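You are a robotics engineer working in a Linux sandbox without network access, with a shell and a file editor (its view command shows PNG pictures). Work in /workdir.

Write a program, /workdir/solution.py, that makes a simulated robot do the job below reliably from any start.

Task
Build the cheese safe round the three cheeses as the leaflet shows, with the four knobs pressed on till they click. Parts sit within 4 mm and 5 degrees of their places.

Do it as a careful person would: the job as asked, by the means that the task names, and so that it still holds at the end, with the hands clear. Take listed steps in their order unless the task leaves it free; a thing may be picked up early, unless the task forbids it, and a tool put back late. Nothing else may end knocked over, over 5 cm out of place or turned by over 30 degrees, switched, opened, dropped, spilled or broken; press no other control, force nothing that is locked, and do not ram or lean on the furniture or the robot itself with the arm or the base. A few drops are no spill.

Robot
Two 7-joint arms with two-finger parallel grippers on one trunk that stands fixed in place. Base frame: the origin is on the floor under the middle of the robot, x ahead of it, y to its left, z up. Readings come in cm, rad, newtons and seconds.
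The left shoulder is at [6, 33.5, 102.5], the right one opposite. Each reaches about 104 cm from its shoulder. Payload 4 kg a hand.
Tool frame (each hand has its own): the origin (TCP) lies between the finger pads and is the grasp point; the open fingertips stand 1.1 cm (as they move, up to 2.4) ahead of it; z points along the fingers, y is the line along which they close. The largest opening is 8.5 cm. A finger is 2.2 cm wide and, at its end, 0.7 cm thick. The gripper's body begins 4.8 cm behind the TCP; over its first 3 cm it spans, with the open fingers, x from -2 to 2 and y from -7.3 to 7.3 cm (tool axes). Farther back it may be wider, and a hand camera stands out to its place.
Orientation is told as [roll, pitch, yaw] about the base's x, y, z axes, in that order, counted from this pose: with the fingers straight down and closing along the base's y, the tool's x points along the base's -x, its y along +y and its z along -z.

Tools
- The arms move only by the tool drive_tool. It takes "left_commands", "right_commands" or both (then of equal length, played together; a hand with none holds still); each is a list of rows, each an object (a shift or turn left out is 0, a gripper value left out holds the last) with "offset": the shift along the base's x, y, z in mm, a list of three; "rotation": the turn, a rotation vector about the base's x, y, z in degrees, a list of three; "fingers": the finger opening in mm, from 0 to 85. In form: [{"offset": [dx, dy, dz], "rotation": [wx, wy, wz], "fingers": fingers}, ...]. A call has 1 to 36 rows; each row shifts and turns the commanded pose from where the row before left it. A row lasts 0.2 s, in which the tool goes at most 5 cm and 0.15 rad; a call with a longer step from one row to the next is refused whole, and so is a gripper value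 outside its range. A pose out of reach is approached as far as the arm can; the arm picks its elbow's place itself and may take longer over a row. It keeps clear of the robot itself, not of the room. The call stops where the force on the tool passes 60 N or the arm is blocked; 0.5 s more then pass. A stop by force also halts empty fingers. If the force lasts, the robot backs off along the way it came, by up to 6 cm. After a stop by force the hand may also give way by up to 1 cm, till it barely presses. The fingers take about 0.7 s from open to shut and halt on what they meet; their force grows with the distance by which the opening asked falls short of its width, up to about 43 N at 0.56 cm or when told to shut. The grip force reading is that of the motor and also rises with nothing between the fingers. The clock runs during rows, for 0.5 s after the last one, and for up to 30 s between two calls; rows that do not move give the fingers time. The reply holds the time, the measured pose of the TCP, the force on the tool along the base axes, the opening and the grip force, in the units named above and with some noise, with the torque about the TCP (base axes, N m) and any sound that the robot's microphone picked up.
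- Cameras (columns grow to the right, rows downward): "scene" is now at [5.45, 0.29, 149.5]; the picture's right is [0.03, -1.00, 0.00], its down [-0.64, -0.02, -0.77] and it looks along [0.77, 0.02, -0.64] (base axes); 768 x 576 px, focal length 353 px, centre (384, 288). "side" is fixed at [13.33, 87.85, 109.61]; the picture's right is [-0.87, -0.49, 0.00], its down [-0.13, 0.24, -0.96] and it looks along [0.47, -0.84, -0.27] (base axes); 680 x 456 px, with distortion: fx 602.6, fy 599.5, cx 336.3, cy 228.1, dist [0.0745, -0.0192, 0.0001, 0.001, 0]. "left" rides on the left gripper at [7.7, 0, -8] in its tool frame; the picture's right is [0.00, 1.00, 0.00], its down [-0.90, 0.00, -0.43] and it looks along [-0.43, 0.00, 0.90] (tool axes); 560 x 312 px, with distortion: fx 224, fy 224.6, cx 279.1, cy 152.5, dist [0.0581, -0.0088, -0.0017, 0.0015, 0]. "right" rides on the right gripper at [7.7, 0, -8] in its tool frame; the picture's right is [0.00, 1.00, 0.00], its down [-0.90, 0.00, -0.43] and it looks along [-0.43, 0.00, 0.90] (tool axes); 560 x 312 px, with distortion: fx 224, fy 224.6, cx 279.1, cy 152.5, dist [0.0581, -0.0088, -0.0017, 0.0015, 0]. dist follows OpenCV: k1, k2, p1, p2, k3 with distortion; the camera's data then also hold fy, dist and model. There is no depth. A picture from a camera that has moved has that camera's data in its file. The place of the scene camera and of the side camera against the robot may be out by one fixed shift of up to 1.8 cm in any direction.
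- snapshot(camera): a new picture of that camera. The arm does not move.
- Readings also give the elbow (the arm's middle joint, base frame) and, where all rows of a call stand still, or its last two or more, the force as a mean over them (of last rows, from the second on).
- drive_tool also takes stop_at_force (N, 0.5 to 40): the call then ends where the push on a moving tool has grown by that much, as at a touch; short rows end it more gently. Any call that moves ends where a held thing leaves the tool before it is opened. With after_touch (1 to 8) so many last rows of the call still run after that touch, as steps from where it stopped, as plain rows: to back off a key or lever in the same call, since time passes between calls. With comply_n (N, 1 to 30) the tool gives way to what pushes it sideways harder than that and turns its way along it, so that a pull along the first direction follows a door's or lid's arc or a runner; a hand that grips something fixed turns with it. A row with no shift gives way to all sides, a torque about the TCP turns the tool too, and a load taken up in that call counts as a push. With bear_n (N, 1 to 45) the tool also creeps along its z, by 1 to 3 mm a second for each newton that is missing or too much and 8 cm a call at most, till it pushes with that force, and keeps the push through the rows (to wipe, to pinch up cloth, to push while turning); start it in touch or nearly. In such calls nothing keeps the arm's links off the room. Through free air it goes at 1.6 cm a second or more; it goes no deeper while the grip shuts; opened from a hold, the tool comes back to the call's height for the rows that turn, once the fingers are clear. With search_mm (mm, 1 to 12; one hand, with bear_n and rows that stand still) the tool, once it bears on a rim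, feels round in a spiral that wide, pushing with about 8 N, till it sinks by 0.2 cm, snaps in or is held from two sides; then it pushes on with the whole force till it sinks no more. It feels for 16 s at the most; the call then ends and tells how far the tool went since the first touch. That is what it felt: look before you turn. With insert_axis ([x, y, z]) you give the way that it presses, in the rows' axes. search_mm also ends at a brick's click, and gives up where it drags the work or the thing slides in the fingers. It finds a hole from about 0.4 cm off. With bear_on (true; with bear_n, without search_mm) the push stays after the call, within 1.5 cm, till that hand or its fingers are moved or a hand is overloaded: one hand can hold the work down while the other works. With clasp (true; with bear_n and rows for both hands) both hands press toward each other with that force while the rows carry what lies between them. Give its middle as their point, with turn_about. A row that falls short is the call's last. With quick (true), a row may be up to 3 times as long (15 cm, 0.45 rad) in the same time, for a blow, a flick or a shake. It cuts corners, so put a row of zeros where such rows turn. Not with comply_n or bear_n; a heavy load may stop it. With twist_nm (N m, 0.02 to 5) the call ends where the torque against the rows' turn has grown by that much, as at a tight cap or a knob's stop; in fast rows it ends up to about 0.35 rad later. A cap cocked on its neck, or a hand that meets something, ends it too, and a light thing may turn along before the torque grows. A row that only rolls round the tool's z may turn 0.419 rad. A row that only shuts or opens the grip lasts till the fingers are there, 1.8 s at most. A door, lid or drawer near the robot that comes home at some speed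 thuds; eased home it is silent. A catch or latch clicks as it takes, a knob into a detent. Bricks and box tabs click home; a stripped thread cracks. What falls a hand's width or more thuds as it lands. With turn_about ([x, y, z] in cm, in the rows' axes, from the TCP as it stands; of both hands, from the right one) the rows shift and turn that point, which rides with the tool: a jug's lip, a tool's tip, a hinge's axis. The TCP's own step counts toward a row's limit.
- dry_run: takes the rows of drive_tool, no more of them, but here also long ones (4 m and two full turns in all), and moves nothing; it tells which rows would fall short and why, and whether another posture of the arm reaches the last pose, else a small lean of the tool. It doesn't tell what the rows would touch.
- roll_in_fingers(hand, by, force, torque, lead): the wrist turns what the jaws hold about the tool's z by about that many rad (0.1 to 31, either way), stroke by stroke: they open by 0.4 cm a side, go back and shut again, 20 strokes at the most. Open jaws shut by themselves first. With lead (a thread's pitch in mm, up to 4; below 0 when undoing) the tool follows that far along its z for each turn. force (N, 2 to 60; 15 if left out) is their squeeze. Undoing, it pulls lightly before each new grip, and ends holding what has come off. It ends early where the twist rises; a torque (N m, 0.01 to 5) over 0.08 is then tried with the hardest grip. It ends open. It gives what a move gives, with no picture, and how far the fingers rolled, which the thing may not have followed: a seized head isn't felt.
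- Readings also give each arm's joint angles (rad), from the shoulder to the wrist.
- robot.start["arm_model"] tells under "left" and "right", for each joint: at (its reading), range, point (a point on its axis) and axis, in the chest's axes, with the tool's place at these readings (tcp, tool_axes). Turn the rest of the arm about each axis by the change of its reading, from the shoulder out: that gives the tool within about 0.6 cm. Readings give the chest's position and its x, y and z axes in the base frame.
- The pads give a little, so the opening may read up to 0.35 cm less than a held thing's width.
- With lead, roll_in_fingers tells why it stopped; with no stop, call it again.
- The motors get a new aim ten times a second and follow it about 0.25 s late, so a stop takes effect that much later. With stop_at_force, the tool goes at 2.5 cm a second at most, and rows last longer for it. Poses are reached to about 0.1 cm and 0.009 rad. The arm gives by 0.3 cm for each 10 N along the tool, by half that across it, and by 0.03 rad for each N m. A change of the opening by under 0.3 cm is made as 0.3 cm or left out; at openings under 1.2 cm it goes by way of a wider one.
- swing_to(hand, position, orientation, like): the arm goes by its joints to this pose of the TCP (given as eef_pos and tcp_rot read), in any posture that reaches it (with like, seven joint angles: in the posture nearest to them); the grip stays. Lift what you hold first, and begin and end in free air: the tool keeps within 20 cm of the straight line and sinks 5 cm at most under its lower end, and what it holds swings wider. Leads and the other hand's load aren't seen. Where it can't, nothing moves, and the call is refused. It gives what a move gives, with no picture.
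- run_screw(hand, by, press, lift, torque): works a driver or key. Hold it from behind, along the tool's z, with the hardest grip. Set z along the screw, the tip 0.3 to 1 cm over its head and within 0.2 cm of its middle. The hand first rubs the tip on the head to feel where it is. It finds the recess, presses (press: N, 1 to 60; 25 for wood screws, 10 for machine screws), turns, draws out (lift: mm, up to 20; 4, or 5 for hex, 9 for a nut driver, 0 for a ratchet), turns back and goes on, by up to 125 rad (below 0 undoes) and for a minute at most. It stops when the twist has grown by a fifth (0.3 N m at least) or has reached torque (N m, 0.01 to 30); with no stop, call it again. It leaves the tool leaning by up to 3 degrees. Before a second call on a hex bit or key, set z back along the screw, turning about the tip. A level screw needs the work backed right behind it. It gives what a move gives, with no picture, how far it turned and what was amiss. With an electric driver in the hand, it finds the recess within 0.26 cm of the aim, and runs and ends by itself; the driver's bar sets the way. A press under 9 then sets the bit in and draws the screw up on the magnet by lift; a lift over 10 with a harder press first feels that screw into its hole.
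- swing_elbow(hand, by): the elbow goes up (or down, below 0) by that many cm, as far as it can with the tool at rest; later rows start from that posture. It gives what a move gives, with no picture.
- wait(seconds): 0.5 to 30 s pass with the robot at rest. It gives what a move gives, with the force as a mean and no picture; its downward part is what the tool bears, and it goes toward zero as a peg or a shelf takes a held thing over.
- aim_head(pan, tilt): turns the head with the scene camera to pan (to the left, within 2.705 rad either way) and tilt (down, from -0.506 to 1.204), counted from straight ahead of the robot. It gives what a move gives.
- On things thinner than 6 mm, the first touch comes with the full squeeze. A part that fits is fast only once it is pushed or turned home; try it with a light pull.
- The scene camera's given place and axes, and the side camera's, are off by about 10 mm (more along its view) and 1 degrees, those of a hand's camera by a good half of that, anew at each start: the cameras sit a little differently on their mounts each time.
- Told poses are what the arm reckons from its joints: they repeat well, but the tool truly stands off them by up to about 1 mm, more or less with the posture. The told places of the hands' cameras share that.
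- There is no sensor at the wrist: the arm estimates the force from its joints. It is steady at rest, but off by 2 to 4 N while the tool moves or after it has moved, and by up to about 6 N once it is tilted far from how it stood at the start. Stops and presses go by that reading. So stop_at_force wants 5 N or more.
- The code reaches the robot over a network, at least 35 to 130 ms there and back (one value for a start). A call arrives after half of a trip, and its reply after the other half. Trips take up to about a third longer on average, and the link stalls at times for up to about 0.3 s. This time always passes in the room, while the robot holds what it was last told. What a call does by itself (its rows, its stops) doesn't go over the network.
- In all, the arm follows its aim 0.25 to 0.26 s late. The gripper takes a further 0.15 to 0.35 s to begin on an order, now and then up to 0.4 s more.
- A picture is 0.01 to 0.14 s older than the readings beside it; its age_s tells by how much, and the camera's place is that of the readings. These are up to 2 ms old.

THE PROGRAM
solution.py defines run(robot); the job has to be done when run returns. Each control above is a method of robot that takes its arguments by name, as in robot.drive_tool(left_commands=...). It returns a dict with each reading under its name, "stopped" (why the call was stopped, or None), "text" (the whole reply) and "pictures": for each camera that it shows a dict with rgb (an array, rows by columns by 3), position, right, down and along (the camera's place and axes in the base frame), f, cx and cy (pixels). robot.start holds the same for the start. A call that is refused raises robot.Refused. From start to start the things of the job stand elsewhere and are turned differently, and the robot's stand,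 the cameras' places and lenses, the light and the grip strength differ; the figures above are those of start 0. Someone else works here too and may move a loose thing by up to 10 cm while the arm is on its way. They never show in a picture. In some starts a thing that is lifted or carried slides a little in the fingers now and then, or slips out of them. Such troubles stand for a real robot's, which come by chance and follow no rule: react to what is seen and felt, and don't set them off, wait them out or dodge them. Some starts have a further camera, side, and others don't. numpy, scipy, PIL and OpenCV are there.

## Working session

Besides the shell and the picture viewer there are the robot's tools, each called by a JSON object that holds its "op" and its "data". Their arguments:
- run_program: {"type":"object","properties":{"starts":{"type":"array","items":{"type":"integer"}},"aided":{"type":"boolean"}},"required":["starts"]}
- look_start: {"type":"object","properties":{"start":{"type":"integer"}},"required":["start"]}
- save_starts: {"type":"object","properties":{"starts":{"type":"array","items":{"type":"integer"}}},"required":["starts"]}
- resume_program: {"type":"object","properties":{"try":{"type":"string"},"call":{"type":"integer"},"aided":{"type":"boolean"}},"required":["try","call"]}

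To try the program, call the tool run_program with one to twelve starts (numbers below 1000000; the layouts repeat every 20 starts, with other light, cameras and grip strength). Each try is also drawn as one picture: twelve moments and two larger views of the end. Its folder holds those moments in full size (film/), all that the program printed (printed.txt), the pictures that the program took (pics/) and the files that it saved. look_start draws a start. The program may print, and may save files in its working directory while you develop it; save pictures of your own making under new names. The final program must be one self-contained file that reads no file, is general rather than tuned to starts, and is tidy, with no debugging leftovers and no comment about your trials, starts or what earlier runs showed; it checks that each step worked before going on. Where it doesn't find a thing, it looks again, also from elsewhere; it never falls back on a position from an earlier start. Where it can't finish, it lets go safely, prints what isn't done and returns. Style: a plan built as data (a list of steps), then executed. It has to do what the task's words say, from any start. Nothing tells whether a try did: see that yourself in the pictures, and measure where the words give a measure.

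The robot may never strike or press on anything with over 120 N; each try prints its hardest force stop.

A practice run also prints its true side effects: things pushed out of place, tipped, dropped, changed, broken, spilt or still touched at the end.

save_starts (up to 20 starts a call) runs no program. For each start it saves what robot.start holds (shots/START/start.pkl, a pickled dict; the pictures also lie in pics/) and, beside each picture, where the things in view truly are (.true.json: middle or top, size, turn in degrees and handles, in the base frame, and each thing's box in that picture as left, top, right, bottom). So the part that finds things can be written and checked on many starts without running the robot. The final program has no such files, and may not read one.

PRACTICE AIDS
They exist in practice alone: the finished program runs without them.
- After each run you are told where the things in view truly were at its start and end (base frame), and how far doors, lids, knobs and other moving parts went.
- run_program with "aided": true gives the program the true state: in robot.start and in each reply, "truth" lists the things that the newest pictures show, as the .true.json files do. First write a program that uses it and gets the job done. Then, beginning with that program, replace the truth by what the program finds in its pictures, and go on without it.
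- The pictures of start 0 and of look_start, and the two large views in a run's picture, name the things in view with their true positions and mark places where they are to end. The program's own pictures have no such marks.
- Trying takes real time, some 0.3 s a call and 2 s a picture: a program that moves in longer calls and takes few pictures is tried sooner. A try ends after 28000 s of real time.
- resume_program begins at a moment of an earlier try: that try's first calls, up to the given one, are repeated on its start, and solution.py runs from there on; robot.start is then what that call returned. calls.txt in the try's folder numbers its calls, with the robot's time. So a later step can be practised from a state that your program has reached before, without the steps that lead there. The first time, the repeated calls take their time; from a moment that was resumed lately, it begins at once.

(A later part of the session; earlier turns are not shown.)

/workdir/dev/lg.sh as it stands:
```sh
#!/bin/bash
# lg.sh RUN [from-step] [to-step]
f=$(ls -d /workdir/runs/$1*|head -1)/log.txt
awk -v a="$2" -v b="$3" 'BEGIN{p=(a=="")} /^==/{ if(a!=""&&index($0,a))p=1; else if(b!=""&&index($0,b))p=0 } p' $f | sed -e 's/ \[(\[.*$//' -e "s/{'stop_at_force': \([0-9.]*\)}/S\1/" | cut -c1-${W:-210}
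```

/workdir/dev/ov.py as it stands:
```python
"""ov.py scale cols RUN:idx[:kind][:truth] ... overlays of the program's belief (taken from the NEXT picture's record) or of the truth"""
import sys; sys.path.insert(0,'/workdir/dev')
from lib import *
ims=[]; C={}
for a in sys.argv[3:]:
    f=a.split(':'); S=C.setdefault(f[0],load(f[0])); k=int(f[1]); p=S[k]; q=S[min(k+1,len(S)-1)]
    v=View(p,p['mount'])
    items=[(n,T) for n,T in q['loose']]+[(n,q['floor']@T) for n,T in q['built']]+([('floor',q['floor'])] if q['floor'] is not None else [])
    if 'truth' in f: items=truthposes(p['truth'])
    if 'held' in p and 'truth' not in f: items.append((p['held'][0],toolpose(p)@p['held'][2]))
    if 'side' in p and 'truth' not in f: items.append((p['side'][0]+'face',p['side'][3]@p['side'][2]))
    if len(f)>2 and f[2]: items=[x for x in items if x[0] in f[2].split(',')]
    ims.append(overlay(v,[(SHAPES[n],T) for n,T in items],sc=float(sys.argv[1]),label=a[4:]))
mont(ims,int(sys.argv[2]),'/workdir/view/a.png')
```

{"op": "run_program", "data": {"starts": [200,206,208,406,425,458,1004,37,455,464,473,1003]}}

```text
start 200: the program ran to its end; ended at 1227 s after 912 calls; force stops 0; side effects: none; picture: runs/057_start200/film.png
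truly, at the start (base frame, cm): cheese safe floor middle [67.4, 3.0, 75.3], turned -104.0 degrees; grooved post middle [58.7, -20.6, 81.4], turned -92.0 degrees; grooved post middle [58.5, -25.8, 81.4], turned -2.0 degrees; grooved post middle [58.3, -31.0, 81.4], turned -92.0 degrees; grooved post middle [58.2, -36.2, 81.4], turned -2.0 degrees; gauze panel middle [64.5, -28.6, 79.3], turned -92.0 degrees; gauze panel middle [68.5, -28.7, 79.3], turned -92.0 degrees; gauze panel middle [72.5, -28.8, 79.3], turned -92.0 degrees; sliding gauze door middle [76.8, -29.0, 81.1], turned -92.0 degrees; small camembert middle [57.2, 48.2, 75.7], turned -12.0 degrees; blue cheese wedge middle [55.6, 40.5, 76.0], turned -12.0 degrees; waxed gouda block middle [54.2, 33.8, 75.7], turned -12.0 degrees; cheese safe roof middle [71.1, 37.8, 76.5], turned -102.0 degrees; brass knob middle [52.5, -20.4, 75.4], turned -92.0 degrees; brass knob middle [52.3, -25.6, 75.4], turned -92.0 degrees; brass knob middle [52.1, -30.8, 75.4], turned -92.0 degrees
truly, at the end (base frame, cm): cheese safe floor middle [57.5, 5.8, 75.3], turned -105.0 degrees; grooved post middle [62.6, -3.0, 81.9], turned -105.0 degrees; grooved post middle [66.2, 10.9, 82.0], turned -15.0 degrees; grooved post middle [52.3, 14.6, 81.9], turned 75.0 degrees; grooved post middle [48.6, 0.7, 82.0], turned 165.0 degrees; gauze panel middle [59.2, 12.8, 81.5], turned -15.0 degrees; gauze panel middle [64.4, 3.9, 81.5], turned -105.0 degrees; gauze panel middle [55.6, -1.2, 81.5], turned -15.0 degrees; sliding gauze door middle [50.4, 7.6, 83.3], turned -105.0 degrees; small camembert middle [60.5, 7.9, 77.9], turned -25.0 degrees; blue cheese wedge middle [58.9, 1.9, 78.2], turned -15.0 degrees; waxed gouda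 block middle [54.2, 6.6, 77.9], turned -105.0 degrees; cheese safe roof middle [57.4, 5.8, 88.7], turned -105.0 degrees; brass knob middle [67.0, 11.4, 88.9], turned -167.0 degrees; brass knob middle [47.9, 0.2, 88.9], turned -47.0 degrees; brass knob middle [63.0, -3.7, 88.9], turned -107.0 degrees
The cheese safe is built.

start 206: the program ran to its end; ended at 1186 s after 863 calls; force stops 0; side effects: none; picture: runs/057_start206/film.png
truly, at the start (base frame, cm): cheese safe floor middle [52.8, -7.8, 75.3], turned -82.0 degrees; grooved post middle [44.0, -37.9, 81.4], turned -72.0 degrees; grooved post middle [45.6, -42.8, 81.4], turned 18.0 degrees; grooved post middle [47.2, -47.8, 81.4], turned -72.0 degrees; grooved post middle [48.7, -52.7, 81.4], turned 18.0 degrees; gauze panel middle [52.2, -43.4, 79.3], turned -72.0 degrees; gauze panel middle [56.0, -42.2, 79.3], turned -72.0 degrees; gauze panel middle [59.8, -41.0, 79.3], turned -72.0 degrees; sliding gauze door middle [63.9, -39.7, 81.1], turned -72.0 degrees; small camembert middle [42.0, 27.9, 75.7], turned -3.0 degrees; blue cheese wedge middle [41.5, 20.1, 76.0], turned -3.0 degrees; waxed gouda block middle [41.1, 13.2, 75.7], turned -3.0 degrees; cheese safe roof middle [57.2, 19.7, 76.5], turned -93.0 degrees; brass knob middle [38.1, -39.8, 75.4], turned -72.0 degrees; brass knob middle [39.7, -44.7, 75.4], turned -72.0 degrees; brass knob middle [41.2, -49.7, 75.4], turned -72.0 degrees
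truly, at the end (base frame, cm): cheese safe floor middle [52.8, -7.8, 75.3], turned -82.0 degrees; grooved post middle [60.9, -14.0, 81.9], turned -82.0 degrees; grooved post middle [58.9, 0.3, 81.9], turned 8.0 degrees; grooved post middle [46.6, -16.0, 81.9], turned -172.0 degrees; grooved post middle [44.7, -1.7, 81.9], turned 98.0 degrees; gauze panel middle [59.9, -7.0, 81.5], turned -82.0 degrees; gauze panel middle [51.8, -0.8, 81.5], turned 8.0 degrees; gauze panel middle [53.7, -15.0, 81.5], turned 8.0 degrees; sliding gauze door middle [45.6, -8.8, 83.3], turned -82.0 degrees; small camembert middle [54.7, -4.7, 77.9], turned 5.0 degrees; blue cheese wedge middle [55.6, -10.9, 78.2], turned 8.0 degrees; waxed gouda block middle [49.4, -8.4, 77.9], turned -82.0 degrees; cheese safe roof middle [52.8, -7.8, 88.7], turned -82.0 degrees; brass knob middle [46.1, -16.6, 88.9], turned -65.0 degrees; brass knob middle [59.5, 1.0, 88.9], turned -64.0 degrees; brass knob middle [61.6, -14.5, 88.9], turned -65.0 degrees
The cheese safe is built.

start 208: the program ran to its end; ended at 1195 s after 887 calls; force stops 0; side effects: none; picture: runs/057_start208/film.png
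truly, at the start (base frame, cm): cheese safe floor middle [57.3, 4.9, 75.3], turned -84.0 degrees; grooved post middle [50.8, -19.8, 81.4], turned -101.0 degrees; grooved post middle [49.8, -24.9, 81.4], turned -11.0 degrees; grooved post middle [48.8, -30.0, 81.4], turned -101.0 degrees; grooved post middle [47.7, -35.1, 81.4], turned -11.0 degrees; gauze panel middle [55.2, -28.6, 79.3], turned -101.0 degrees; gauze panel middle [59.2, -29.4, 79.3], turned -101.0 degrees; gauze panel middle [63.1, -30.2, 79.3], turned -101.0 degrees; sliding gauze door middle [67.3, -31.0, 81.1], turned -101.0 degrees; small camembert middle [49.1, 44.5, 75.7], turned -15.0 degrees; blue cheese wedge middle [47.0, 37.0, 76.0], turned -15.0 degrees; waxed gouda block middle [45.3, 30.3, 75.7], turned -15.0 degrees; cheese safe roof middle [62.4, 33.4, 76.5], turned -105.0 degrees; brass knob middle [44.7, -18.6, 75.4], turned -101.0 degrees; brass knob middle [43.7, -23.7, 75.4], turned -101.0 degrees; brass knob middle [42.7, -28.8, 75.4], turned -101.0 degrees
truly, at the end (base frame, cm): cheese safe floor middle [54.0, 4.5, 75.3], turned -84.0 degrees; grooved post middle [60.4, 12.5, 82.0], turned 6.0 degrees; grooved post middle [46.1, 11.0, 81.9], turned 96.0 degrees; grooved post middle [61.9, -1.9, 81.9], turned -84.0 degrees; grooved post middle [47.6, -3.4, 82.0], turned -174.0 degrees; gauze panel middle [53.2, 11.7, 81.5], turned -174.0 degrees; gauze panel middle [61.1, 5.4, 81.5], turned -84.0 degrees; gauze panel middle [54.7, -2.5, 81.5], turned -174.0 degrees; sliding gauze door middle [46.8, 3.8, 83.3], turned -84.0 degrees; small camembert middle [56.2, 7.6, 77.9], turned -9.0 degrees; blue cheese wedge middle [56.7, 1.3, 78.2], turned 6.0 degrees; waxed gouda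 block middle [50.7, 4.1, 77.9], turned -84.0 degrees; cheese safe roof middle [54.0, 4.5, 88.7], turned -84.0 degrees; brass knob middle [61.0, 13.2, 88.9], turned 175.0 degrees; brass knob middle [62.6, -2.4, 88.9], turned -98.0 degrees; brass knob middle [45.4, 11.5, 88.9], turned -156.0 degrees
The cheese safe is built.

start 406: the program ran to its end; ended at 1143 s after 833 calls; force stops 0; side effects: none; picture: runs/057_start406/film.png
truly, at the start (base frame, cm): cheese safe floor middle [52.8, -7.8, 75.3], turned -82.0 degrees; grooved post middle [44.0, -37.9, 81.4], turned -72.0 degrees; grooved post middle [45.6, -42.8, 81.4], turned 18.0 degrees; grooved post middle [47.2, -47.8, 81.4], turned -72.0 degrees; grooved post middle [48.7, -52.7, 81.4], turned 18.0 degrees; gauze panel middle [52.2, -43.4, 79.3], turned -72.0 degrees; gauze panel middle [56.0, -42.2, 79.3], turned -72.0 degrees; gauze panel middle [59.8, -41.0, 79.3], turned -72.0 degrees; sliding gauze door middle [63.9, -39.7, 81.1], turned -72.0 degrees; small camembert middle [42.0, 27.9, 75.7], turned -3.0 degrees; blue cheese wedge middle [41.5, 20.1, 76.0], turned -3.0 degrees; waxed gouda block middle [41.1, 13.2, 75.7], turned -3.0 degrees; cheese safe roof middle [57.2, 19.7, 76.5], turned -93.0 degrees; brass knob middle [38.1, -39.8, 75.4], turned -72.0 degrees; brass knob middle [39.7, -44.7, 75.4], turned -72.0 degrees; brass knob middle [41.2, -49.7, 75.4], turned -72.0 degrees
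truly, at the end (base frame, cm): cheese safe floor middle [52.8, -7.8, 75.3], turned -82.0 degrees; grooved post middle [60.9, -14.0, 81.9], turned -82.0 degrees; grooved post middle [59.0, 0.3, 81.9], turned 8.0 degrees; grooved post middle [46.6, -15.9, 81.9], turned -173.0 degrees; grooved post middle [44.7, -1.7, 81.9], turned 98.0 degrees; gauze panel middle [60.0, -6.9, 81.5], turned -82.0 degrees; gauze panel middle [51.8, -0.7, 81.5], turned 8.0 degrees; gauze panel middle [53.8, -15.0, 81.5], turned 8.0 degrees; sliding gauze door middle [45.7, -8.8, 83.3], turned -82.0 degrees; small camembert middle [54.8, -4.7, 77.9], turned 4.0 degrees; blue cheese wedge middle [55.7, -10.9, 78.2], turned 8.0 degrees; waxed gouda block middle [49.5, -8.4, 77.9], turned -82.0 degrees; cheese safe roof middle [52.8, -7.8, 88.7], turned -82.0 degrees; brass knob middle [46.1, -16.6, 88.9], turned -35.0 degrees; brass knob middle [59.5, 1.0, 88.9], turned -64.0 degrees; brass knob middle [61.6, -14.5, 88.9], turned -64.0 degrees
The cheese safe is built.

start 425: the program ran to its end; ended at 1262 s after 904 calls; force stops 0; side effects: none; picture: runs/057_start425/film.png
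truly, at the start (base frame, cm): cheese safe floor middle [48.5, -1.0, 75.3], turned -94.0 degrees; grooved post middle [39.1, -23.7, 81.4], turned -80.0 degrees; grooved post middle [40.0, -28.8, 81.4], turned 10.0 degrees; grooved post middle [40.9, -33.9, 81.4], turned -80.0 degrees; grooved post middle [41.8, -39.0, 81.4], turned 10.0 degrees; gauze panel middle [46.5, -30.3, 79.3], turned -80.0 degrees; gauze panel middle [50.4, -29.6, 79.3], turned -80.0 degrees; gauze panel middle [54.3, -28.9, 79.3], turned -80.0 degrees; sliding gauze door middle [58.6, -28.2, 81.1], turned -80.0 degrees; small camembert middle [35.4, 39.6, 75.7], turned -10.0 degrees; blue cheese wedge middle [34.0, 31.9, 76.0], turned -10.0 degrees; waxed gouda block middle [32.8, 25.1, 75.7], turned -10.0 degrees; cheese safe roof middle [49.6, 29.7, 76.5], turned -100.0 degrees; brass knob middle [33.0, -24.7, 75.4], turned -80.0 degrees; brass knob middle [33.9, -29.8, 75.4], turned -80.0 degrees; brass knob middle [34.8, -35.0, 75.4], turned -80.0 degrees
truly, at the end (base frame, cm): cheese safe floor middle [48.5, -1.0, 75.3], turned -94.0 degrees; grooved post middle [55.1, -8.7, 81.9], turned -94.0 degrees; grooved post middle [56.2, 5.6, 81.9], turned -4.0 degrees; grooved post middle [40.8, -7.6, 81.9], turned 176.0 degrees; grooved post middle [41.8, 6.7, 81.9], turned 85.0 degrees; gauze panel middle [55.7, -1.5, 81.5], turned -94.0 degrees; gauze panel middle [49.0, 6.1, 81.5], turned -4.0 degrees; gauze panel middle [47.9, -8.2, 81.5], turned -4.0 degrees; sliding gauze door middle [41.3, -0.5, 83.3], turned -94.0 degrees; small camembert middle [51.0, 1.6, 77.9], turned 77.0 degrees; blue cheese wedge middle [50.6, -4.6, 78.2], turned -4.0 degrees; waxed gouda block middle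 [45.1, -0.8, 77.9], turned -94.0 degrees; cheese safe roof middle [48.6, -1.0, 88.7], turned -94.0 degrees; brass knob middle [41.3, 7.4, 88.9], turned -140.0 degrees; brass knob middle [40.1, -8.2, 88.9], turned -24.0 degrees; brass knob middle [56.8, 6.2, 88.9], turned -24.0 degrees
The cheese safe is built.

start 458: the program ran to its end; ended at 1264 s after 910 calls; force stops 0; side effects: none; picture: runs/057_start458/film.png
truly, at the start (base frame, cm): cheese safe floor middle [67.1, -2.9, 75.3], turned -90.0 degrees; grooved post middle [61.5, -29.7, 81.4], turned -97.0 degrees; grooved post middle [60.9, -34.9, 81.4], turned -7.0 degrees; grooved post middle [60.3, -40.1, 81.4], turned -97.0 degrees; grooved post middle [59.7, -45.2, 81.4], turned -7.0 degrees; gauze panel middle [66.7, -38.2, 79.3], turned -97.0 degrees; gauze panel middle [70.6, -38.7, 79.3], turned -97.0 degrees; gauze panel middle [74.6, -39.2, 79.3], turned -97.0 degrees; sliding gauze door middle [78.9, -39.7, 81.1], turned -97.0 degrees; small camembert middle [54.9, 35.8, 75.7], turned 1.0 degrees; blue cheese wedge middle [54.9, 28.0, 76.0], turned 1.0 degrees; waxed gouda block middle [55.0, 21.1, 75.7], turned 1.0 degrees; cheese safe roof middle [70.6, 28.6, 76.5], turned -89.0 degrees; brass knob middle [55.4, -29.0, 75.4], turned -97.0 degrees; brass knob middle [54.8, -34.2, 75.4], turned -97.0 degrees; brass knob middle [54.1, -39.3, 75.4], turned -97.0 degrees
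truly, at the end (base frame, cm): cheese safe floor middle [58.7, -2.8, 75.3], turned -90.0 degrees; grooved post middle [66.0, 4.3, 81.9], turned 0.0 degrees; grooved post middle [51.6, 4.4, 81.9], turned 90.0 degrees; grooved post middle [65.9, -10.1, 81.9], turned -90.0 degrees; grooved post middle [51.5, -10.0, 81.9], turned -180.0 degrees; gauze panel middle [58.8, 4.4, 81.5], turned 180.0 degrees; gauze panel middle [65.9, -2.9, 81.5], turned -90.0 degrees; gauze panel middle [58.7, -10.0, 81.5], turned 180.0 degrees; sliding gauze door middle [51.6, -2.7, 83.3], turned -90.0 degrees; small camembert middle [61.1, 0.0, 77.9], turned 0.0 degrees; blue cheese wedge middle [61.1, -6.3, 78.2], turned 0.0 degrees; waxed gouda block middle [55.3, -2.8, 77.9], turned -90.0 degrees; cheese safe roof middle [58.7, -2.8, 88.7], turned -90.0 degrees; brass knob middle [66.6, 4.9, 88.9], turned -75.0 degrees; brass knob middle [66.5, -10.7, 88.9], turned -98.0 degrees; brass knob middle [51.0, 5.0, 88.9], turned -157.0 degrees
The cheese safe is built.

start 1004: the program ran to its end; ended at 1201 s after 898 calls; force stops 0; side effects: none; picture: runs/057_start1004/film.png
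truly, at the start (base frame, cm): cheese safe floor middle [68.9, -6.2, 75.3], turned -88.0 degrees; grooved post middle [59.1, -27.3, 81.4], turned -97.0 degrees; grooved post middle [58.5, -32.5, 81.4], turned -7.0 degrees; grooved post middle [57.9, -37.6, 81.4], turned -97.0 degrees; grooved post middle [57.3, -42.8, 81.4], turned -7.0 degrees; gauze panel middle [64.2, -35.8, 79.3], turned -97.0 degrees; gauze panel middle [68.2, -36.2, 79.3], turned -97.0 degrees; gauze panel middle [72.2, -36.7, 79.3], turned -97.0 degrees; sliding gauze door middle [76.4, -37.2, 81.1], turned -97.0 degrees; small camembert middle [58.0, 35.5, 75.7], turned -19.0 degrees; blue cheese wedge middle [55.5, 28.1, 76.0], turned -19.0 degrees; waxed gouda block middle [53.3, 21.5, 75.7], turned -19.0 degrees; cheese safe roof middle [70.5, 23.5, 76.5], turned -109.0 degrees; brass knob middle [52.9, -26.6, 75.4], turned -97.0 degrees; brass knob middle [52.3, -31.8, 75.4], turned -97.0 degrees; brass knob middle [51.7, -36.9, 75.4], turned -97.0 degrees
truly, at the end (base frame, cm): cheese safe floor middle [59.9, -6.4, 75.3], turned -89.0 degrees; grooved post middle [67.0, 1.0, 81.9], turned 1.0 degrees; grooved post middle [52.6, 0.6, 81.9], turned 91.0 degrees; grooved post middle [67.3, -13.4, 81.9], turned -89.0 degrees; grooved post middle [52.9, -13.7, 81.9], turned -179.0 degrees; gauze panel middle [59.9, 0.7, 81.5], turned -179.0 degrees; gauze panel middle [67.2, -6.3, 81.5], turned -89.0 degrees; gauze panel middle [60.1, -13.6, 81.5], turned -179.0 degrees; sliding gauze door middle [52.8, -6.6, 83.3], turned -89.0 degrees; small camembert middle [62.4, -3.5, 77.9], turned -18.0 degrees; blue cheese wedge middle [62.5, -9.8, 78.2], turned 1.0 degrees; waxed gouda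 block middle [56.6, -6.5, 77.9], turned -89.0 degrees; cheese safe roof middle [60.0, -6.4, 88.7], turned -89.0 degrees; brass knob middle [67.6, 1.6, 88.9], turned -97.0 degrees; brass knob middle [67.9, -14.0, 88.9], turned -95.0 degrees; brass knob middle [52.3, -14.4, 88.9], turned -37.0 degrees
The cheese safe is built.

start 37: the program ran to its end; ended at 1216 s after 889 calls; force stops 0; side effects: none; picture: runs/057_start37/film.png
truly, at the start (base frame, cm): cheese safe floor middle [48.8, -9.4, 75.3], turned -112.0 degrees; grooved post middle [39.4, -31.7, 81.4], turned -96.0 degrees; grooved post middle [38.9, -36.9, 81.4], turned -6.0 degrees; grooved post middle [38.3, -42.1, 81.4], turned -96.0 degrees; grooved post middle [37.8, -47.2, 81.4], turned -6.0 degrees; gauze panel middle [44.7, -40.1, 79.3], turned -96.0 degrees; gauze panel middle [48.6, -40.6, 79.3], turned -96.0 degrees; gauze panel middle [52.6, -41.0, 79.3], turned -96.0 degrees; sliding gauze door middle [56.9, -41.4, 81.1], turned -96.0 degrees; small camembert middle [33.4, 27.8, 75.7], turned -3.0 degrees; blue cheese wedge middle [33.0, 20.1, 76.0], turned -3.0 degrees; waxed gouda block middle [32.6, 13.2, 75.7], turned -3.0 degrees; cheese safe roof middle [48.7, 19.7, 76.5], turned -93.0 degrees; brass knob middle [33.3, -31.0, 75.4], turned -96.0 degrees; brass knob middle [32.7, -36.2, 75.4], turned -96.0 degrees; brass knob middle [32.2, -41.4, 75.4], turned -96.0 degrees
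truly, at the end (base frame, cm): cheese safe floor middle [48.8, -9.4, 75.3], turned -112.0 degrees; grooved post middle [52.8, -18.7, 81.9], turned -112.0 degrees; grooved post middle [58.2, -5.4, 81.9], turned -22.0 degrees; grooved post middle [39.5, -13.3, 81.9], turned 158.0 degrees; grooved post middle [44.9, 0.0, 81.9], turned 68.0 degrees; gauze panel middle [51.5, -2.7, 81.5], turned -22.0 degrees; gauze panel middle [55.5, -12.0, 81.5], turned -112.0 degrees; gauze panel middle [46.2, -16.0, 81.5], turned -22.0 degrees; sliding gauze door middle [42.2, -6.7, 83.3], turned -112.0 degrees; small camembert middle [52.1, -7.7, 77.9], turned 96.0 degrees; blue cheese wedge middle [49.7, -13.4, 78.2], turned -22.0 degrees; waxed gouda block middle [45.6, -8.1, 77.9], turned -112.0 degrees; cheese safe roof middle [48.8, -9.4, 88.7], turned -112.0 degrees; brass knob middle [59.0, -5.1, 88.9], turned -89.0 degrees; brass knob middle [38.7, -13.6, 88.9], turned -59.0 degrees; brass knob middle [44.5, 0.8, 88.9], turned -28.0 degrees
The cheese safe is built.

start 455: the program ran to its end; ended at 1060 s after 789 calls; force stops 0; side effects: none; picture: runs/057_start455/film.png
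truly, at the start (base frame, cm): cheese safe floor middle [62.3, 3.0, 75.3], turned -102.0 degrees; grooved post middle [55.9, -19.1, 81.4], turned -101.0 degrees; grooved post middle [54.9, -24.2, 81.4], turned -11.0 degrees; grooved post middle [53.9, -29.3, 81.4], turned -101.0 degrees; grooved post middle [52.9, -34.4, 81.4], turned -11.0 degrees; gauze panel middle [60.3, -27.9, 79.3], turned -101.0 degrees; gauze panel middle [64.3, -28.6, 79.3], turned -101.0 degrees; gauze panel middle [68.2, -29.4, 79.3], turned -101.0 degrees; sliding gauze door middle [72.4, -30.2, 81.1], turned -101.0 degrees; small camembert middle [52.2, 44.9, 75.7], turned -14.0 degrees; blue cheese wedge middle [50.3, 37.4, 76.0], turned -14.0 degrees; waxed gouda block middle [48.6, 30.7, 75.7], turned -14.0 degrees; cheese safe roof middle [65.6, 33.9, 76.5], turned -104.0 degrees; brass knob middle [49.8, -17.9, 75.4], turned -101.0 degrees; brass knob middle [48.8, -23.0, 75.4], turned -101.0 degrees; brass knob middle [47.8, -28.1, 75.4], turned -101.0 degrees
truly, at the end (base frame, cm): cheese safe floor middle [47.6, 11.3, 75.3], turned -102.0 degrees; grooved post middle [53.2, 2.8, 81.9], turned -101.0 degrees; grooved post middle [56.2, 16.9, 81.9], turned -10.0 degrees; grooved post middle [39.1, 5.8, 81.9], turned 169.0 degrees; grooved post middle [41.4, 19.4, 83.6], turned 77.0 degrees; gauze panel middle [49.1, 18.0, 81.5], turned -9.0 degrees; gauze panel middle [54.6, 9.9, 81.5], turned -102.0 degrees; gauze panel middle [46.1, 4.3, 81.5], turned -12.0 degrees; sliding gauze door middle [72.5, -30.3, 81.1], turned -101.0 degrees; small camembert middle [50.6, 13.6, 77.9], turned -26.0 degrees; blue cheese wedge middle [49.3, 7.5, 78.2], turned -11.0 degrees;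 waxed gouda block middle [44.3, 12.0, 77.9], turned -102.0 degrees; cheese safe roof middle [65.8, 34.2, 76.5], turned -103.0 degrees; brass knob middle [49.8, -17.9, 75.4], turned -101.0 degrees; brass knob middle [48.8, -23.0, 75.4], turned -101.0 degrees; brass knob middle [47.8, -28.1, 75.4], turned -101.0 degrees
Stopped: the safe is not where it was seen. Not done: put on the roof; slide in the door; press on the back left knob; press on the back right knob; press on the front left knob; press on the front right knob; take the hands clear

start 464: the program ran to its end; ended at 1361 s after 928 calls; force stops 0; side effects: none; picture: runs/057_start464/film.png
truly, at the start (base frame, cm): cheese safe floor middle [68.9, -6.2, 75.3], turned -88.0 degrees; grooved post middle [59.1, -27.3, 81.4], turned -97.0 degrees; grooved post middle [58.5, -32.5, 81.4], turned -7.0 degrees; grooved post middle [57.9, -37.7, 81.4], turned -97.0 degrees; grooved post middle [57.3, -42.8, 81.4], turned -7.0 degrees; gauze panel middle [64.2, -35.8, 79.3], turned -97.0 degrees; gauze panel middle [68.2, -36.2, 79.3], turned -97.0 degrees; gauze panel middle [72.2, -36.7, 79.3], turned -97.0 degrees; sliding gauze door middle [76.4, -37.2, 81.1], turned -97.0 degrees; small camembert middle [58.0, 35.4, 75.7], turned -19.0 degrees; blue cheese wedge middle [55.5, 28.0, 76.0], turned -19.0 degrees; waxed gouda block middle [53.3, 21.5, 75.7], turned -19.0 degrees; cheese safe roof middle [70.5, 23.4, 76.5], turned -109.0 degrees; brass knob middle [52.9, -26.6, 75.4], turned -97.0 degrees; brass knob middle [52.3, -31.8, 75.4], turned -97.0 degrees; brass knob middle [51.7, -36.9, 75.4], turned -97.0 degrees
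truly, at the end (base frame, cm): cheese safe floor middle [61.6, -11.5, 75.3], turned -86.0 degrees; grooved post middle [68.3, -3.8, 81.9], turned 4.0 degrees; grooved post middle [69.4, -18.1, 81.9], turned -86.0 degrees; grooved post middle [55.0, -19.2, 81.9], turned -176.0 degrees; grooved post middle [54.0, -4.8, 81.9], turned 94.0 degrees; gauze panel middle [61.2, -4.3, 81.5], turned -176.0 degrees; gauze panel middle [68.9, -10.9, 81.5], turned -86.0 degrees; gauze panel middle [62.2, -18.7, 81.5], turned -176.0 degrees; sliding gauze door middle [54.5, -12.0, 83.3], turned -86.0 degrees; small camembert middle [63.9, -8.6, 77.9], turned 16.0 degrees; blue cheese wedge middle [64.3, -14.7, 78.2], turned 4.0 degrees; waxed gouda block middle [58.3, -11.7, 77.9], turned -86.0 degrees; cheese safe roof middle [61.7, -11.5, 88.7], turned -86.0 degrees; brass knob middle [68.9, -3.2, 88.9], turned 177.0 degrees; brass knob middle [53.3, -4.2, 88.9], turned -153.0 degrees; brass knob middle [70.0, -18.7, 88.9], turned -93.0 degrees
The cheese safe is built.

start 473: the program ran to its end; ended at 1172 s after 886 calls; force stops 0; side effects: none; picture: runs/057_start473/film.png
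truly, at the start (base frame, cm): cheese safe floor middle [57.5, 0.2, 75.3], turned -68.0 degrees; grooved post middle [48.8, -22.9, 81.4], turned -83.0 degrees; grooved post middle [49.5, -28.0, 81.4], turned 7.0 degrees; grooved post middle [50.1, -33.2, 81.4], turned -83.0 degrees; grooved post middle [50.8, -38.4, 81.4], turned 7.0 degrees; gauze panel middle [55.8, -29.8, 79.3], turned -83.0 degrees; gauze panel middle [59.8, -29.3, 79.3], turned -83.0 degrees; gauze panel middle [63.8, -28.8, 79.3], turned -83.0 degrees; sliding gauze door middle [68.1, -28.3, 81.1], turned -83.0 degrees; small camembert middle [44.1, 38.4, 75.7], turned -6.0 degrees; blue cheese wedge middle [43.3, 30.7, 76.0], turned -6.0 degrees; waxed gouda block middle [42.5, 23.8, 75.7], turned -6.0 degrees; cheese safe roof middle [58.9, 29.4, 76.5], turned -96.0 degrees; brass knob middle [42.7, -23.7, 75.4], turned -83.0 degrees; brass knob middle [43.3, -28.8, 75.4], turned -83.0 degrees; brass knob middle [44.0, -34.0, 75.4], turned -83.0 degrees
truly, at the end (base frame, cm): cheese safe floor middle [54.5, -0.8, 75.3], turned -68.0 degrees; grooved post middle [58.5, 8.5, 81.9], turned 21.0 degrees; grooved post middle [63.9, -4.9, 81.9], turned -68.0 degrees; grooved post middle [50.5, -10.2, 81.9], turned -158.0 degrees; grooved post middle [45.2, 3.2, 81.9], turned 112.0 degrees; gauze panel middle [51.9, 5.8, 81.5], turned -158.0 degrees; gauze panel middle [61.2, 1.8, 81.5], turned -68.0 degrees; gauze panel middle [57.2, -7.5, 81.5], turned -158.0 degrees; sliding gauze door middle [47.9, -3.6, 83.3], turned -68.0 degrees; small camembert middle [55.7, 2.6, 77.9], turned -16.0 degrees; blue cheese wedge middle [58.0, -3.2, 78.2], turned 22.0 degrees; waxed gouda block middle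 [51.3, -2.2, 77.9], turned -68.0 degrees; cheese safe roof middle [54.5, -0.9, 88.7], turned -68.0 degrees; brass knob middle [58.9, 9.3, 88.9], turned -90.0 degrees; brass knob middle [64.7, -5.2, 88.9], turned -91.0 degrees; brass knob middle [44.4, 3.5, 88.9], turned -120.0 degrees
The cheese safe is built.

start 1003: the program ran to its end; ended at 1483 s after 776 calls; force stops 0; side effects: none; picture: runs/057_start1003/film.png
truly, at the start (base frame, cm): cheese safe floor middle [52.3, -6.6, 75.3], turned -86.0 degrees; grooved post middle [44.6, -28.3, 81.4], turned -79.0 degrees; grooved post middle [45.6, -33.4, 81.4], turned 11.0 degrees; grooved post middle [46.5, -38.6, 81.4], turned -79.0 degrees; grooved post middle [47.5, -43.7, 81.4], turned 11.0 degrees; gauze panel middle [52.0, -34.9, 79.3], turned -79.0 degrees; gauze panel middle [56.0, -34.1, 79.3], turned -79.0 degrees; gauze panel middle [59.9, -33.4, 79.3], turned -79.0 degrees; sliding gauze door middle [64.1, -32.6, 81.1], turned -79.0 degrees; small camembert middle [40.4, 35.5, 75.7], turned -7.0 degrees; blue cheese wedge middle [39.5, 27.7, 76.0], turned -7.0 degrees; waxed gouda block middle [38.7, 20.9, 75.7], turned -7.0 degrees; cheese safe roof middle [55.1, 26.4, 76.5], turned -97.0 degrees; brass knob middle [38.5, -29.5, 75.4], turned -79.0 degrees; brass knob middle [39.5, -34.6, 75.4], turned -79.0 degrees; brass knob middle [40.4, -39.7, 75.4], turned -79.0 degrees
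truly, at the end (base frame, cm): cheese safe floor middle [52.3, -6.5, 75.3], turned -86.0 degrees; grooved post middle [60.1, -13.1, 81.9], turned -86.0 degrees; grooved post middle [59.0, 1.2, 81.9], turned 4.0 degrees; grooved post middle [44.6, 0.1, 81.9], turned 95.0 degrees; grooved post middle [34.1, -43.3, 75.8], turned -169.0 degrees; gauze panel middle [52.0, -34.9, 79.3], turned -79.0 degrees; gauze panel middle [56.0, -34.1, 79.3], turned -79.0 degrees; gauze panel middle [59.9, -33.4, 79.3], turned -79.0 degrees; sliding gauze door middle [64.1, -32.6, 81.1], turned -79.0 degrees; small camembert middle [40.4, 35.5, 75.7], turned -7.0 degrees; blue cheese wedge middle [39.5, 27.7, 76.0], turned -7.0 degrees; waxed gouda block middle [38.7, 20.9, 75.7], turned -7.0 degrees; cheese safe roof middle [55.1, 26.4, 76.5], turned -97.0 degrees; brass knob middle [38.5, -29.5, 75.4], turned -79.0 degrees; brass knob middle [39.5, -34.6, 75.4], turned -79.0 degrees; brass knob middle [40.4, -39.5, 75.4], turned -81.0 degrees
Stopped: the post is not between the fingers. Not done: stand the front right post; find the cheeses and the roof; set down the camembert; set down the blue cheese wedge; set down the gouda block; check the camembert; check the blue cheese wedge; slide in the left panel; slide in the back panel; slide in the right panel; put on the roof; slide in the door; press on the back left knob; press on the back right knob; press on the front left knob; press on the front right knob; take the hands clear
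```

```bash
cd /workdir/dev; mv src_052 src_057; python3 sum.py 057 120 | cut -c1-150 | head -70
```

```text
## 057_start1003 ['elbows 33.99 47.99 calls 776 real 1774'] swings 2 snaps 0
   front left post |  #201 t302 r [47.4, -43.53, 101.14] F [1.4, 0.1, -1.5] w 0.0 26.9 stopped in row 4 (right hand): the held thing left the
   front left post |  TROUBLE Trouble('the right hand lost its part')
   front left post |  SLIP front left post tool (47.42 -43.53 101.15 y101.0 t0.4) picked (47.41 -43.56 74.39 y10.6 t0.2)
   front left post |  p37 near post NONE 0.41 0.40 0.37 0.35 0.34
   front left post |  p46 near post [-0.40 0.21 -0.10 | 0.0 0.0 -67.3] 0.77 (46.38 -38.52 74.32 y-80.1 t0.2)
   front right post |  p53 twoview [0.01 0.08 0.17 | -0.7 0.1 0.0] 0.53 (37.58 -42.03 74.63 y-73.1 t3.4) last 0.39
   front right post |  TROUBLE Trouble('the fingers missed the post')
   front right post |  p55 twoview [0.02 0.10 0.24 | -1.0 0.1 -0.2] 0.50 (37.55 -42.02 74.67 y-73.1 t3.8) last 0.31
   front right post |  TROUBLE Trouble('the post is not between the fingers')
   front right post |  p56 near post [-0.64 0.37 -0.06 | 0.0 0.0 89.7] 0.59 (37.61 -42.17 74.35 y16.9 t1.1)
   front right post |  p57 near post NONE 0.33 0.27 0.26 0.25 0.24
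   front right post |  p67 twoview [-0.01 0.07 0.09 | -0.4 -0.1 0.3] 0.47 (38.23 -41.84 74.53 y-72.8 t4.4) last 0.20
   front right post |  TROUBLE Trouble('the post is not between the fingers')
   front right post |  p68 near post [-0.53 -0.40 -0.04 | 0.0 0.0 90.1] 0.58 (38.29 -41.98 74.38 y17.0 t1.6)
   front right post |  p69 near post NONE 0.31 0.30 0.29 0.29 0.29
   front right post |  p78 near post [0.52 -1.56 -0.10 | 0.0 0.0 1.3] 0.62 (36.23 -42.44 74.41 y-72.7 t2.6)
   front right post |  p80 twoview [0.02 0.21 0.22 | -2.6 -0.0 0.4] 0.46 (36.06 -42.51 74.63 y-72.5 t3.8) last 0.17
   front right post |  TROUBLE Trouble('the post is not between the fingers')
   front right post |  p81 near post [-0.62 0.07 -0.05 | 0.0 0.0 89.7] 0.58 (35.98 -42.67 74.34 y16.8 t1.8)
   front right post |  p82 near post NONE 0.37 0.31 0.30 0.30 0.29
   front right post |  p91 near post [-0.12 -1.16 -0.04 | 0.0 0.0 90.9] 0.61 (37.54 -42.27 74.40 y16.6 t2.0)
   front right post |  p92 near post NONE 0.29 0.28 0.26 0.26 0.26
   front right post |  p101 near post [-0.16 0.17 -0.13 | 0.0 0.0 89.7] 0.60 (37.63 -42.25 74.37 y16.1 t2.4)
   front right post |  p102 near post NONE 0.31 0.24 0.24 0.24 0.24
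   front right post |  TROUBLE Trouble('the post is not where it was seen')
   front right post |  p112 near post NONE 0.23 0.20 0.19 0.14 0.05
   front right post |  p123 near post NONE 0.27 0.24 0.24 0.24 0.23
   front right post |  p132 near post [-0.42 -1.43 -0.05 | 0.0 0.0 90.5] 0.59 (37.49 -42.23 74.37 y16.9 t2.1)
   front right post |  p133 near post NONE 0.31 0.29 0.28 0.27 0.26
   front right post |  p154 near post NONE 0.09 0.08 0.08 0.07 0.07
   front right post |  p164 twoview [0.01 -0.06 -0.07 | -0.9 0.2 -0.4] 0.48 (37.35 -42.09 74.34 y-73.7 t2.6) last 0.31
   front right post |  TROUBLE Trouble('the post is not between the fingers')
   cheeses cal4.4/0.036 cal4.3/0.024
## 057_start1004 ['elbows 41.0 47.59 calls 898 real 1400'] swings 0 snaps 4
   back left knob |  p110 inspect [-0.07 -0.55 0.05 | 0.0 0.0 -0.0] 0.51
   back left knob |  p111 inspect [-0.05 -0.40 0.04 | 0.0 0.0 0.0] 0.54
   front left knob |  p123 inspect [0.52 0.01 0.01 | 0.0 0.0 0.0] 0.56
   cheeses cal1.4/0.028 cal1.4/0.030 0.04,0.01,0.0(5) 0.07,-0.10,-0.2(1) wax10.1/-0.45 0.08,-0.00,0.3(3) wax10.4/-0.54 snap14.7 snap15.3 snap17.2 snap
## 057_start200 ['elbows 43.09 45.39 calls 912 real 1426'] swings 3 snaps 4
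   front left knob |  p121 inspect [-0.65 -0.02 -0.08 | 0.0 0.0 -0.0] 0.57
   front left knob |  p122 inspect [-0.60 0.30 -0.06 | 0.0 0.0 0.0] 0.59
   cheeses cal-14.6/0.021 cal-14.7/0.035 -0.08,-0.03,0.0(6) -0.03,-0.02,0.2(1) wax9.8/-0.44 0.04,0.05,-0.3(3) wax10.0/-0.55 snap14.8 snap15.8 snap13.8
## 057_start206 ['elbows 34.8 51.11 calls 863 real 1379'] swings 1 snaps 4
   back panel |  p78 side [0.14 0.02 -0.02 | 0.0 -1.6 -0.0] 0.76 0.76 0.76 0.75 0.75 -> [0.00 0.00 0.00 | -0.0 -1.6 -0.0]
   door |  p99 grooves True [0.01 0.36 9.16 | -0.1 0.1 -1.1]
   cheeses cal7.7/0.075 cal7.7/0.033 -0.04,0.04,0.0(7) 0.03,-0.06,-0.1(1) wax9.2/0.89 0.12,-0.00,-0.3(2) wax9.4/-0.52 snap14.3 snap13.3 snap13.9 snap1
## 057_start208 ['elbows 42.12 46.0 calls 887 real 1399'] swings 1 snaps 4
   back left knob |  p109 inspect [0.44 -0.00 0.08 | 0.0 0.0 0.0] 0.51
   cheeses cal6.0/0.045 cal6.0/0.029 0.09,0.03,0.0(8) 0.02,-0.08,0.3(1) wax9.3/0.88 0.09,0.02,0.1(1) wax9.4/-0.54 snap19.6 snap16.7 snap18.8 snap17.5
## 057_start37 ['elbows 39.4 46.29 calls 889 real 1446'] swings 2 snaps 4
   left panel |  p66 near panel NONE 0.58 0.58 0.58 0.56 0.55
   cheeses cal-22.1/0.038 cal-22.0/0.031 0.00,0.04,0.0(6) -0.06,0.02,-0.0(1) wax9.5/0.83 0.07,0.01,0.1(3) wax9.6/-0.55 snap18.2 snap18.5 snap16.8 snap
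## 057_start406 ['elbows 33.91 46.59 calls 833 real 1361'] swings 2 snaps 4
   cheeses cal7.7/0.029 cal7.6/0.035 0.04,-0.06,0.0(5) 0.08,-0.00,0.2(1) wax9.3/0.92 0.04,0.04,0.1(2) wax9.5/-0.54 snap17.3 snap17.1 snap17.0 snap16.1
## 057_start425 ['elbows 44.49 42.11 calls 904 real 1475'] swings 1 snaps 4
   camembert |  p46 twoview [0.00 -0.00 0.02 | 0.0 0.0 0.0] 0.47 (35.48 39.63 74.46 y-0.0 t0.0) last 0.16
   camembert |  TROUBLE Trouble('the camembert is not between the fingers')
   camembert |  p47 near camembert NONE 0.25 0.22 0.20 0.20 0.19
   cheeses cal-4.3/0.015 cal-4.3/0.021 0.00,0.08,-0.0(7) -0.03,-0.06,0.4(1) wax9.9/0.85 0.06,-0.04,0.2(3) wax10.1/-0.56 snap14.3 snap13.5 snap17.7 sna
## 057_start455 ['elbows 49.1 36.81 calls 789 real 1120'] swings 1 snaps 0
   bring the floor within reach |  p3 safe False (53.17 4.99 74.00 y-11.8 t0.0) 0.32 0.32 0.32 0.32 0.32 []
   front right post |  p46 held [-0.22 -0.00 1.98 | -0.2 1.2 -0.0] 0.50 0.82
   front right post |  p47 held [-0.17 -0.01 1.92 | -0.3 1.0 -0.1] 0.48 0.81 2VIEWS
   roof |  p99 held [-0.27 -0.07 0.23 | -0.8 -2.6 -0.7] 0.35 0.45
   roof |  p100 held [0.07 -0.02 0.32 | -0.5 -1.7 -1.1] 0.37 0.42 2VIEWS
   roof |  PUTDOWN (65.66 33.80 74.38 y-14.6 t0.0)
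   roof |  TROUBLE Trouble('the roof would not go in')
   roof |  PUTDOWN (65.79 34.01 74.39 y-13.6 t0.0)
   roof |  TROUBLE Trouble('the roof would not go in')
```

```bash
cd /workdir/dev; W=150 ./lg.sh 057_start455 "stand the back left" "find the cheeses" | grep -v "squeeze\|hints\|recognise" | cut -c1-130 | awk 'NR<14 || /==|TROUBLE|inspect|held/'; W=150 ./lg.sh 057_start455 "put on the roof" | grep -v "squeeze\|settle" | cut -c1-130 | head -42
```

```text
== stand the back left post  (call 148, 257 s real)
  choose (54.83 -24.17 74.35 y-10.5 t0.1) pick h80 lean 15 pitch 0 -> h78 cost 3.4 seat
  p29 near post [0.04 -0.06 -0.06 | 0.0 0.0 -0.7] 0.88 (54.88 -24.23 74.29 y-11.2 t0.1)
    #156 t250 r S12 [54.77, -24.39, 85.27] F [0.8, -0.4, 0.9] w 3.96 0.1  
  p30 twoview [-0.02 0.00 -0.00 | 0.1 0.0 -0.1] 0.87 (54.86 -24.21 74.29 y-11.2 t0.1) last 0.88
  p31 held [-0.01 -0.05 -0.05 | 0.0 -0.1 -0.1] 0.86 0.86
  p31 safe True (47.63 11.36 74.00 y-12.0 t0.0) 0.87 0.87 0.87 0.87 0.87 []
  p32 held [0.02 0.02 -0.03 | 0.1 0.0 -0.1] 0.84 0.84
  p32 safe True (47.63 11.37 74.00 y-11.9 t0.0) 0.92 0.92 0.92 0.92 0.92 []
    settle 7 [ 0.07 -0.04 -0.04] J [ 0.6  1.  -0.2  0.9 -0.   1.1  0.6]
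    #182 t278 r S8.0 [56.09, 16.7, 86.81] F [1.2, -1.0, -0.7] w 2.2 32.9  
    #183 t280 r S8.0 [56.17, 16.8, 86.09] F [-0.7, -2.1, 4.6] w 2.2 32.4  
  p33 safe True (47.63 11.35 74.00 y-11.8 t0.0) 0.89 0.89 0.89 0.89 0.89 []
  p33 inspect [-0.00 -0.03 -0.07 | 0.0 0.0 0.0] 0.90
== stand the back right post  (call 189, 303 s real)
  p36 held [-0.08 0.01 0.07 | 0.2 0.5 0.0] 0.89 0.89
  p37 held [-0.06 -0.00 0.06 | 0.0 0.2 -0.1] 0.91 0.92
  p38 inspect [0.01 -0.03 -0.07 | 0.0 0.0 -0.3] 0.80
== stand the front left post  (call 222, 340 s real)
  p41 held [-0.02 0.02 0.02 | 0.3 -0.4 0.1] 0.82 0.82
  p42 held [-0.04 -0.00 -0.03 | 0.0 0.0 0.1] 0.80 0.82
  p43 inspect [0.00 0.04 -0.05 | 0.0 0.0 0.6] 0.83
== stand the front right post  (call 259, 376 s real)
  p46 held [-0.22 -0.00 1.98 | -0.2 1.2 -0.0] 0.50 0.82
  p47 held [-0.17 -0.01 1.92 | -0.3 1.0 -0.1] 0.48 0.81 2VIEWS
  p48 held [-0.01 0.04 -0.03 | -0.0 -0.1 -0.0] 0.79 0.80
  p49 inspect [0.06 0.02 -0.02 | 0.0 0.0 0.4] 0.91
== put on the roof  (call 630, 922 s real)
  choose (65.74 33.78 74.42 y-14.6 t0.0) pick h75 lean 0 pitch 0 -> h78 cost 0.0 seat
  p96 safe True (47.71 11.26 74.00 y-12.0 t0.0) 0.68 0.68 0.68 0.68 0.68 []
  choose (65.74 33.78 74.42 y-14.6 t0.0) pick h-105 lean 0 pitch 0 -> h-102 cost 0.0 seat
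  p97 near roof [-0.07 0.02 -0.06 | 0.0 0.0 -0.0] 0.86 (65.68 33.81 74.37 y-14.7 t0.0)
    #647 t893 l S12 [65.78, 33.85, 78.63] F [0.9, -0.9, 1.0] w 4.84 0.2  
  p98 twoview [-0.01 -0.02 0.01 | 0.0 0.0 0.0] 0.87 (65.66 33.80 74.38 y-14.6 t0.0) last 0.86
  p99 held [-0.27 -0.07 0.23 | -0.8 -2.6 -0.7] 0.35 0.45
  p100 held [0.07 -0.02 0.32 | -0.5 -1.7 -1.1] 0.37 0.42 2VIEWS
  p100 safe True (47.62 11.25 74.00 y-12.0 t0.0) 0.66 0.65 0.65 0.65 0.65 []
    #670 t918 l S8.0 [47.72, 11.38, 92.91] F [0.5, 1.5, 0.1] w 3.0 33.0  
    #671 t920 l S8.0 [47.8, 11.41, 92.25] F [0.0, 0.6, -2.9] w 3.0 32.3 stopped in row 9 (left hand): the force on the tool change
    #672 t922 l S8.0 [47.77, 11.42, 92.25] F [0.0, 1.5, -2.1] w 3.0 32.9 stopped in row 6 (left hand): the force on the tool chang
    #678 t931 l S8.0 [65.65, 33.94, 78.83] F [0.6, -1.8, -1.0] w 3.0 33.0  
  PUTDOWN (65.66 33.80 74.38 y-14.6 t0.0)
  TROUBLE Trouble('the roof would not go in')
== put on the roof  (call 685, 986 s real)
  choose (65.66 33.80 74.38 y-14.6 t0.0) pick h-105 lean 0 pitch 0 -> h-102 cost 0.0 seat
  p101 safe True (47.69 11.25 74.00 y-12.0 t0.0) 0.63 0.62 0.62 0.62 0.62 []
  choose (65.66 33.80 74.38 y-14.6 t0.0) pick h-105 lean 0 pitch 0 -> h-102 cost 0.0 seat
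  p102 near roof [0.08 0.23 0.00 | 0.0 0.0 1.0] 0.86 (65.80 33.99 74.38 y-13.6 t0.0)
    #696 t955 l S12 [65.84, 34.01, 78.63] F [-1.0, 0.3, 1.0] w 4.84 0.0  
  p103 twoview [-0.01 0.01 0.01 | 0.0 0.0 -0.0] 0.88 (65.79 34.01 74.39 y-13.6 t0.0) last 0.87
  p104 held [0.07 -0.05 0.01 | 0.0 -2.0 -0.2] 0.82 0.83
  p104 safe True (48.03 10.87 74.00 y-9.5 t0.0) 0.76 0.75 0.75 0.72 0.72 []
    #715 t978 l S8.0 [48.08, 11.05, 92.86] F [-0.4, -0.4, 4.5] w 3.0 33.6  
    #716 t979 l S8.0 [48.08, 11.01, 92.81] F [-0.1, -1.2, -2.8] w 2.96 32.7 stopped in row 6 (left hand): the force on the tool ch
    #723 t989 l S8.0 [65.8, 34.25, 78.71] F [-0.8, -1.3, 2.6] w 2.96 32.7  
  PUTDOWN (65.79 34.01 74.39 y-13.6 t0.0)
  TROUBLE Trouble('the roof would not go in')
== put on the roof  (call 730, 1037 s real)
  choose (65.79 34.01 74.39 y-13.6 t0.0) pick h-104 lean 0 pitch 0 -> h-100 cost 0.0 seat
  p105 safe False (48.03 10.87 74.00 y-9.5 t0.0) 0.40 0.40 0.39 0.39 0.38 []
  p106 safe False (48.03 10.87 74.00 y-9.5 t0.0) 0.44 0.44 0.44 0.42 0.41 []
  p107 safe False (48.03 10.87 74.00 y-9.5 t0.0) 0.41 0.40 0.40 0.40 0.39 []
  TROUBLE Trouble('the safe is not where it was seen')
== put on the roof  (call 744, 1053 s real)
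  choose (65.79 34.01 74.39 y-13.6 t0.0) pick h-104 lean 0 pitch 0 -> h-100 cost 0.0 seat
  p108 safe False (48.03 10.87 74.00 y-9.5 t0.0) 0.40 0.40 0.39 0.39 0.39 []
  p109 safe False (48.03 10.87 74.00 y-9.5 t0.0) 0.42 0.40 0.39 0.39 0.39 []
  p110 safe False (48.03 10.87 74.00 y-9.5 t0.0) 0.52 0.46 0.41 0.40 0.40 []
  TROUBLE Trouble('the safe is not where it was seen')
```

```bash
cd /workdir/dev; python3 ov.py 1.25 2 057_start455:96:post 057_start455:99:roof 057_start455:100:post,roof 057_start455:101:post 057_start455:104:none 057_start455:105:none; sed -n '/== slide in the right panel/,/== put on/p' ../runs/057_start455/log.txt | grep "safe\|inspect" | cut -c1-100
```

```text
  p90 safe True (47.67 11.41 74.00 y-11.9 t0.0) 0.75 0.75 0.75 0.75 0.75 []
  p92 safe True (47.66 11.38 74.00 y-11.9 t0.0) 0.77 0.77 0.77 0.77 0.77 []
  p94 safe True (47.68 11.37 74.00 y-12.0 t0.0) 0.74 0.74 0.74 0.73 0.68 []
  p95 safe True (47.66 11.37 74.00 y-11.9 t0.0) 0.79 0.79 0.79 0.79 0.78 []
  p95 inspect [-0.03 -0.29 0.06 | 0.0 0.0 -0.5] 0.87
```

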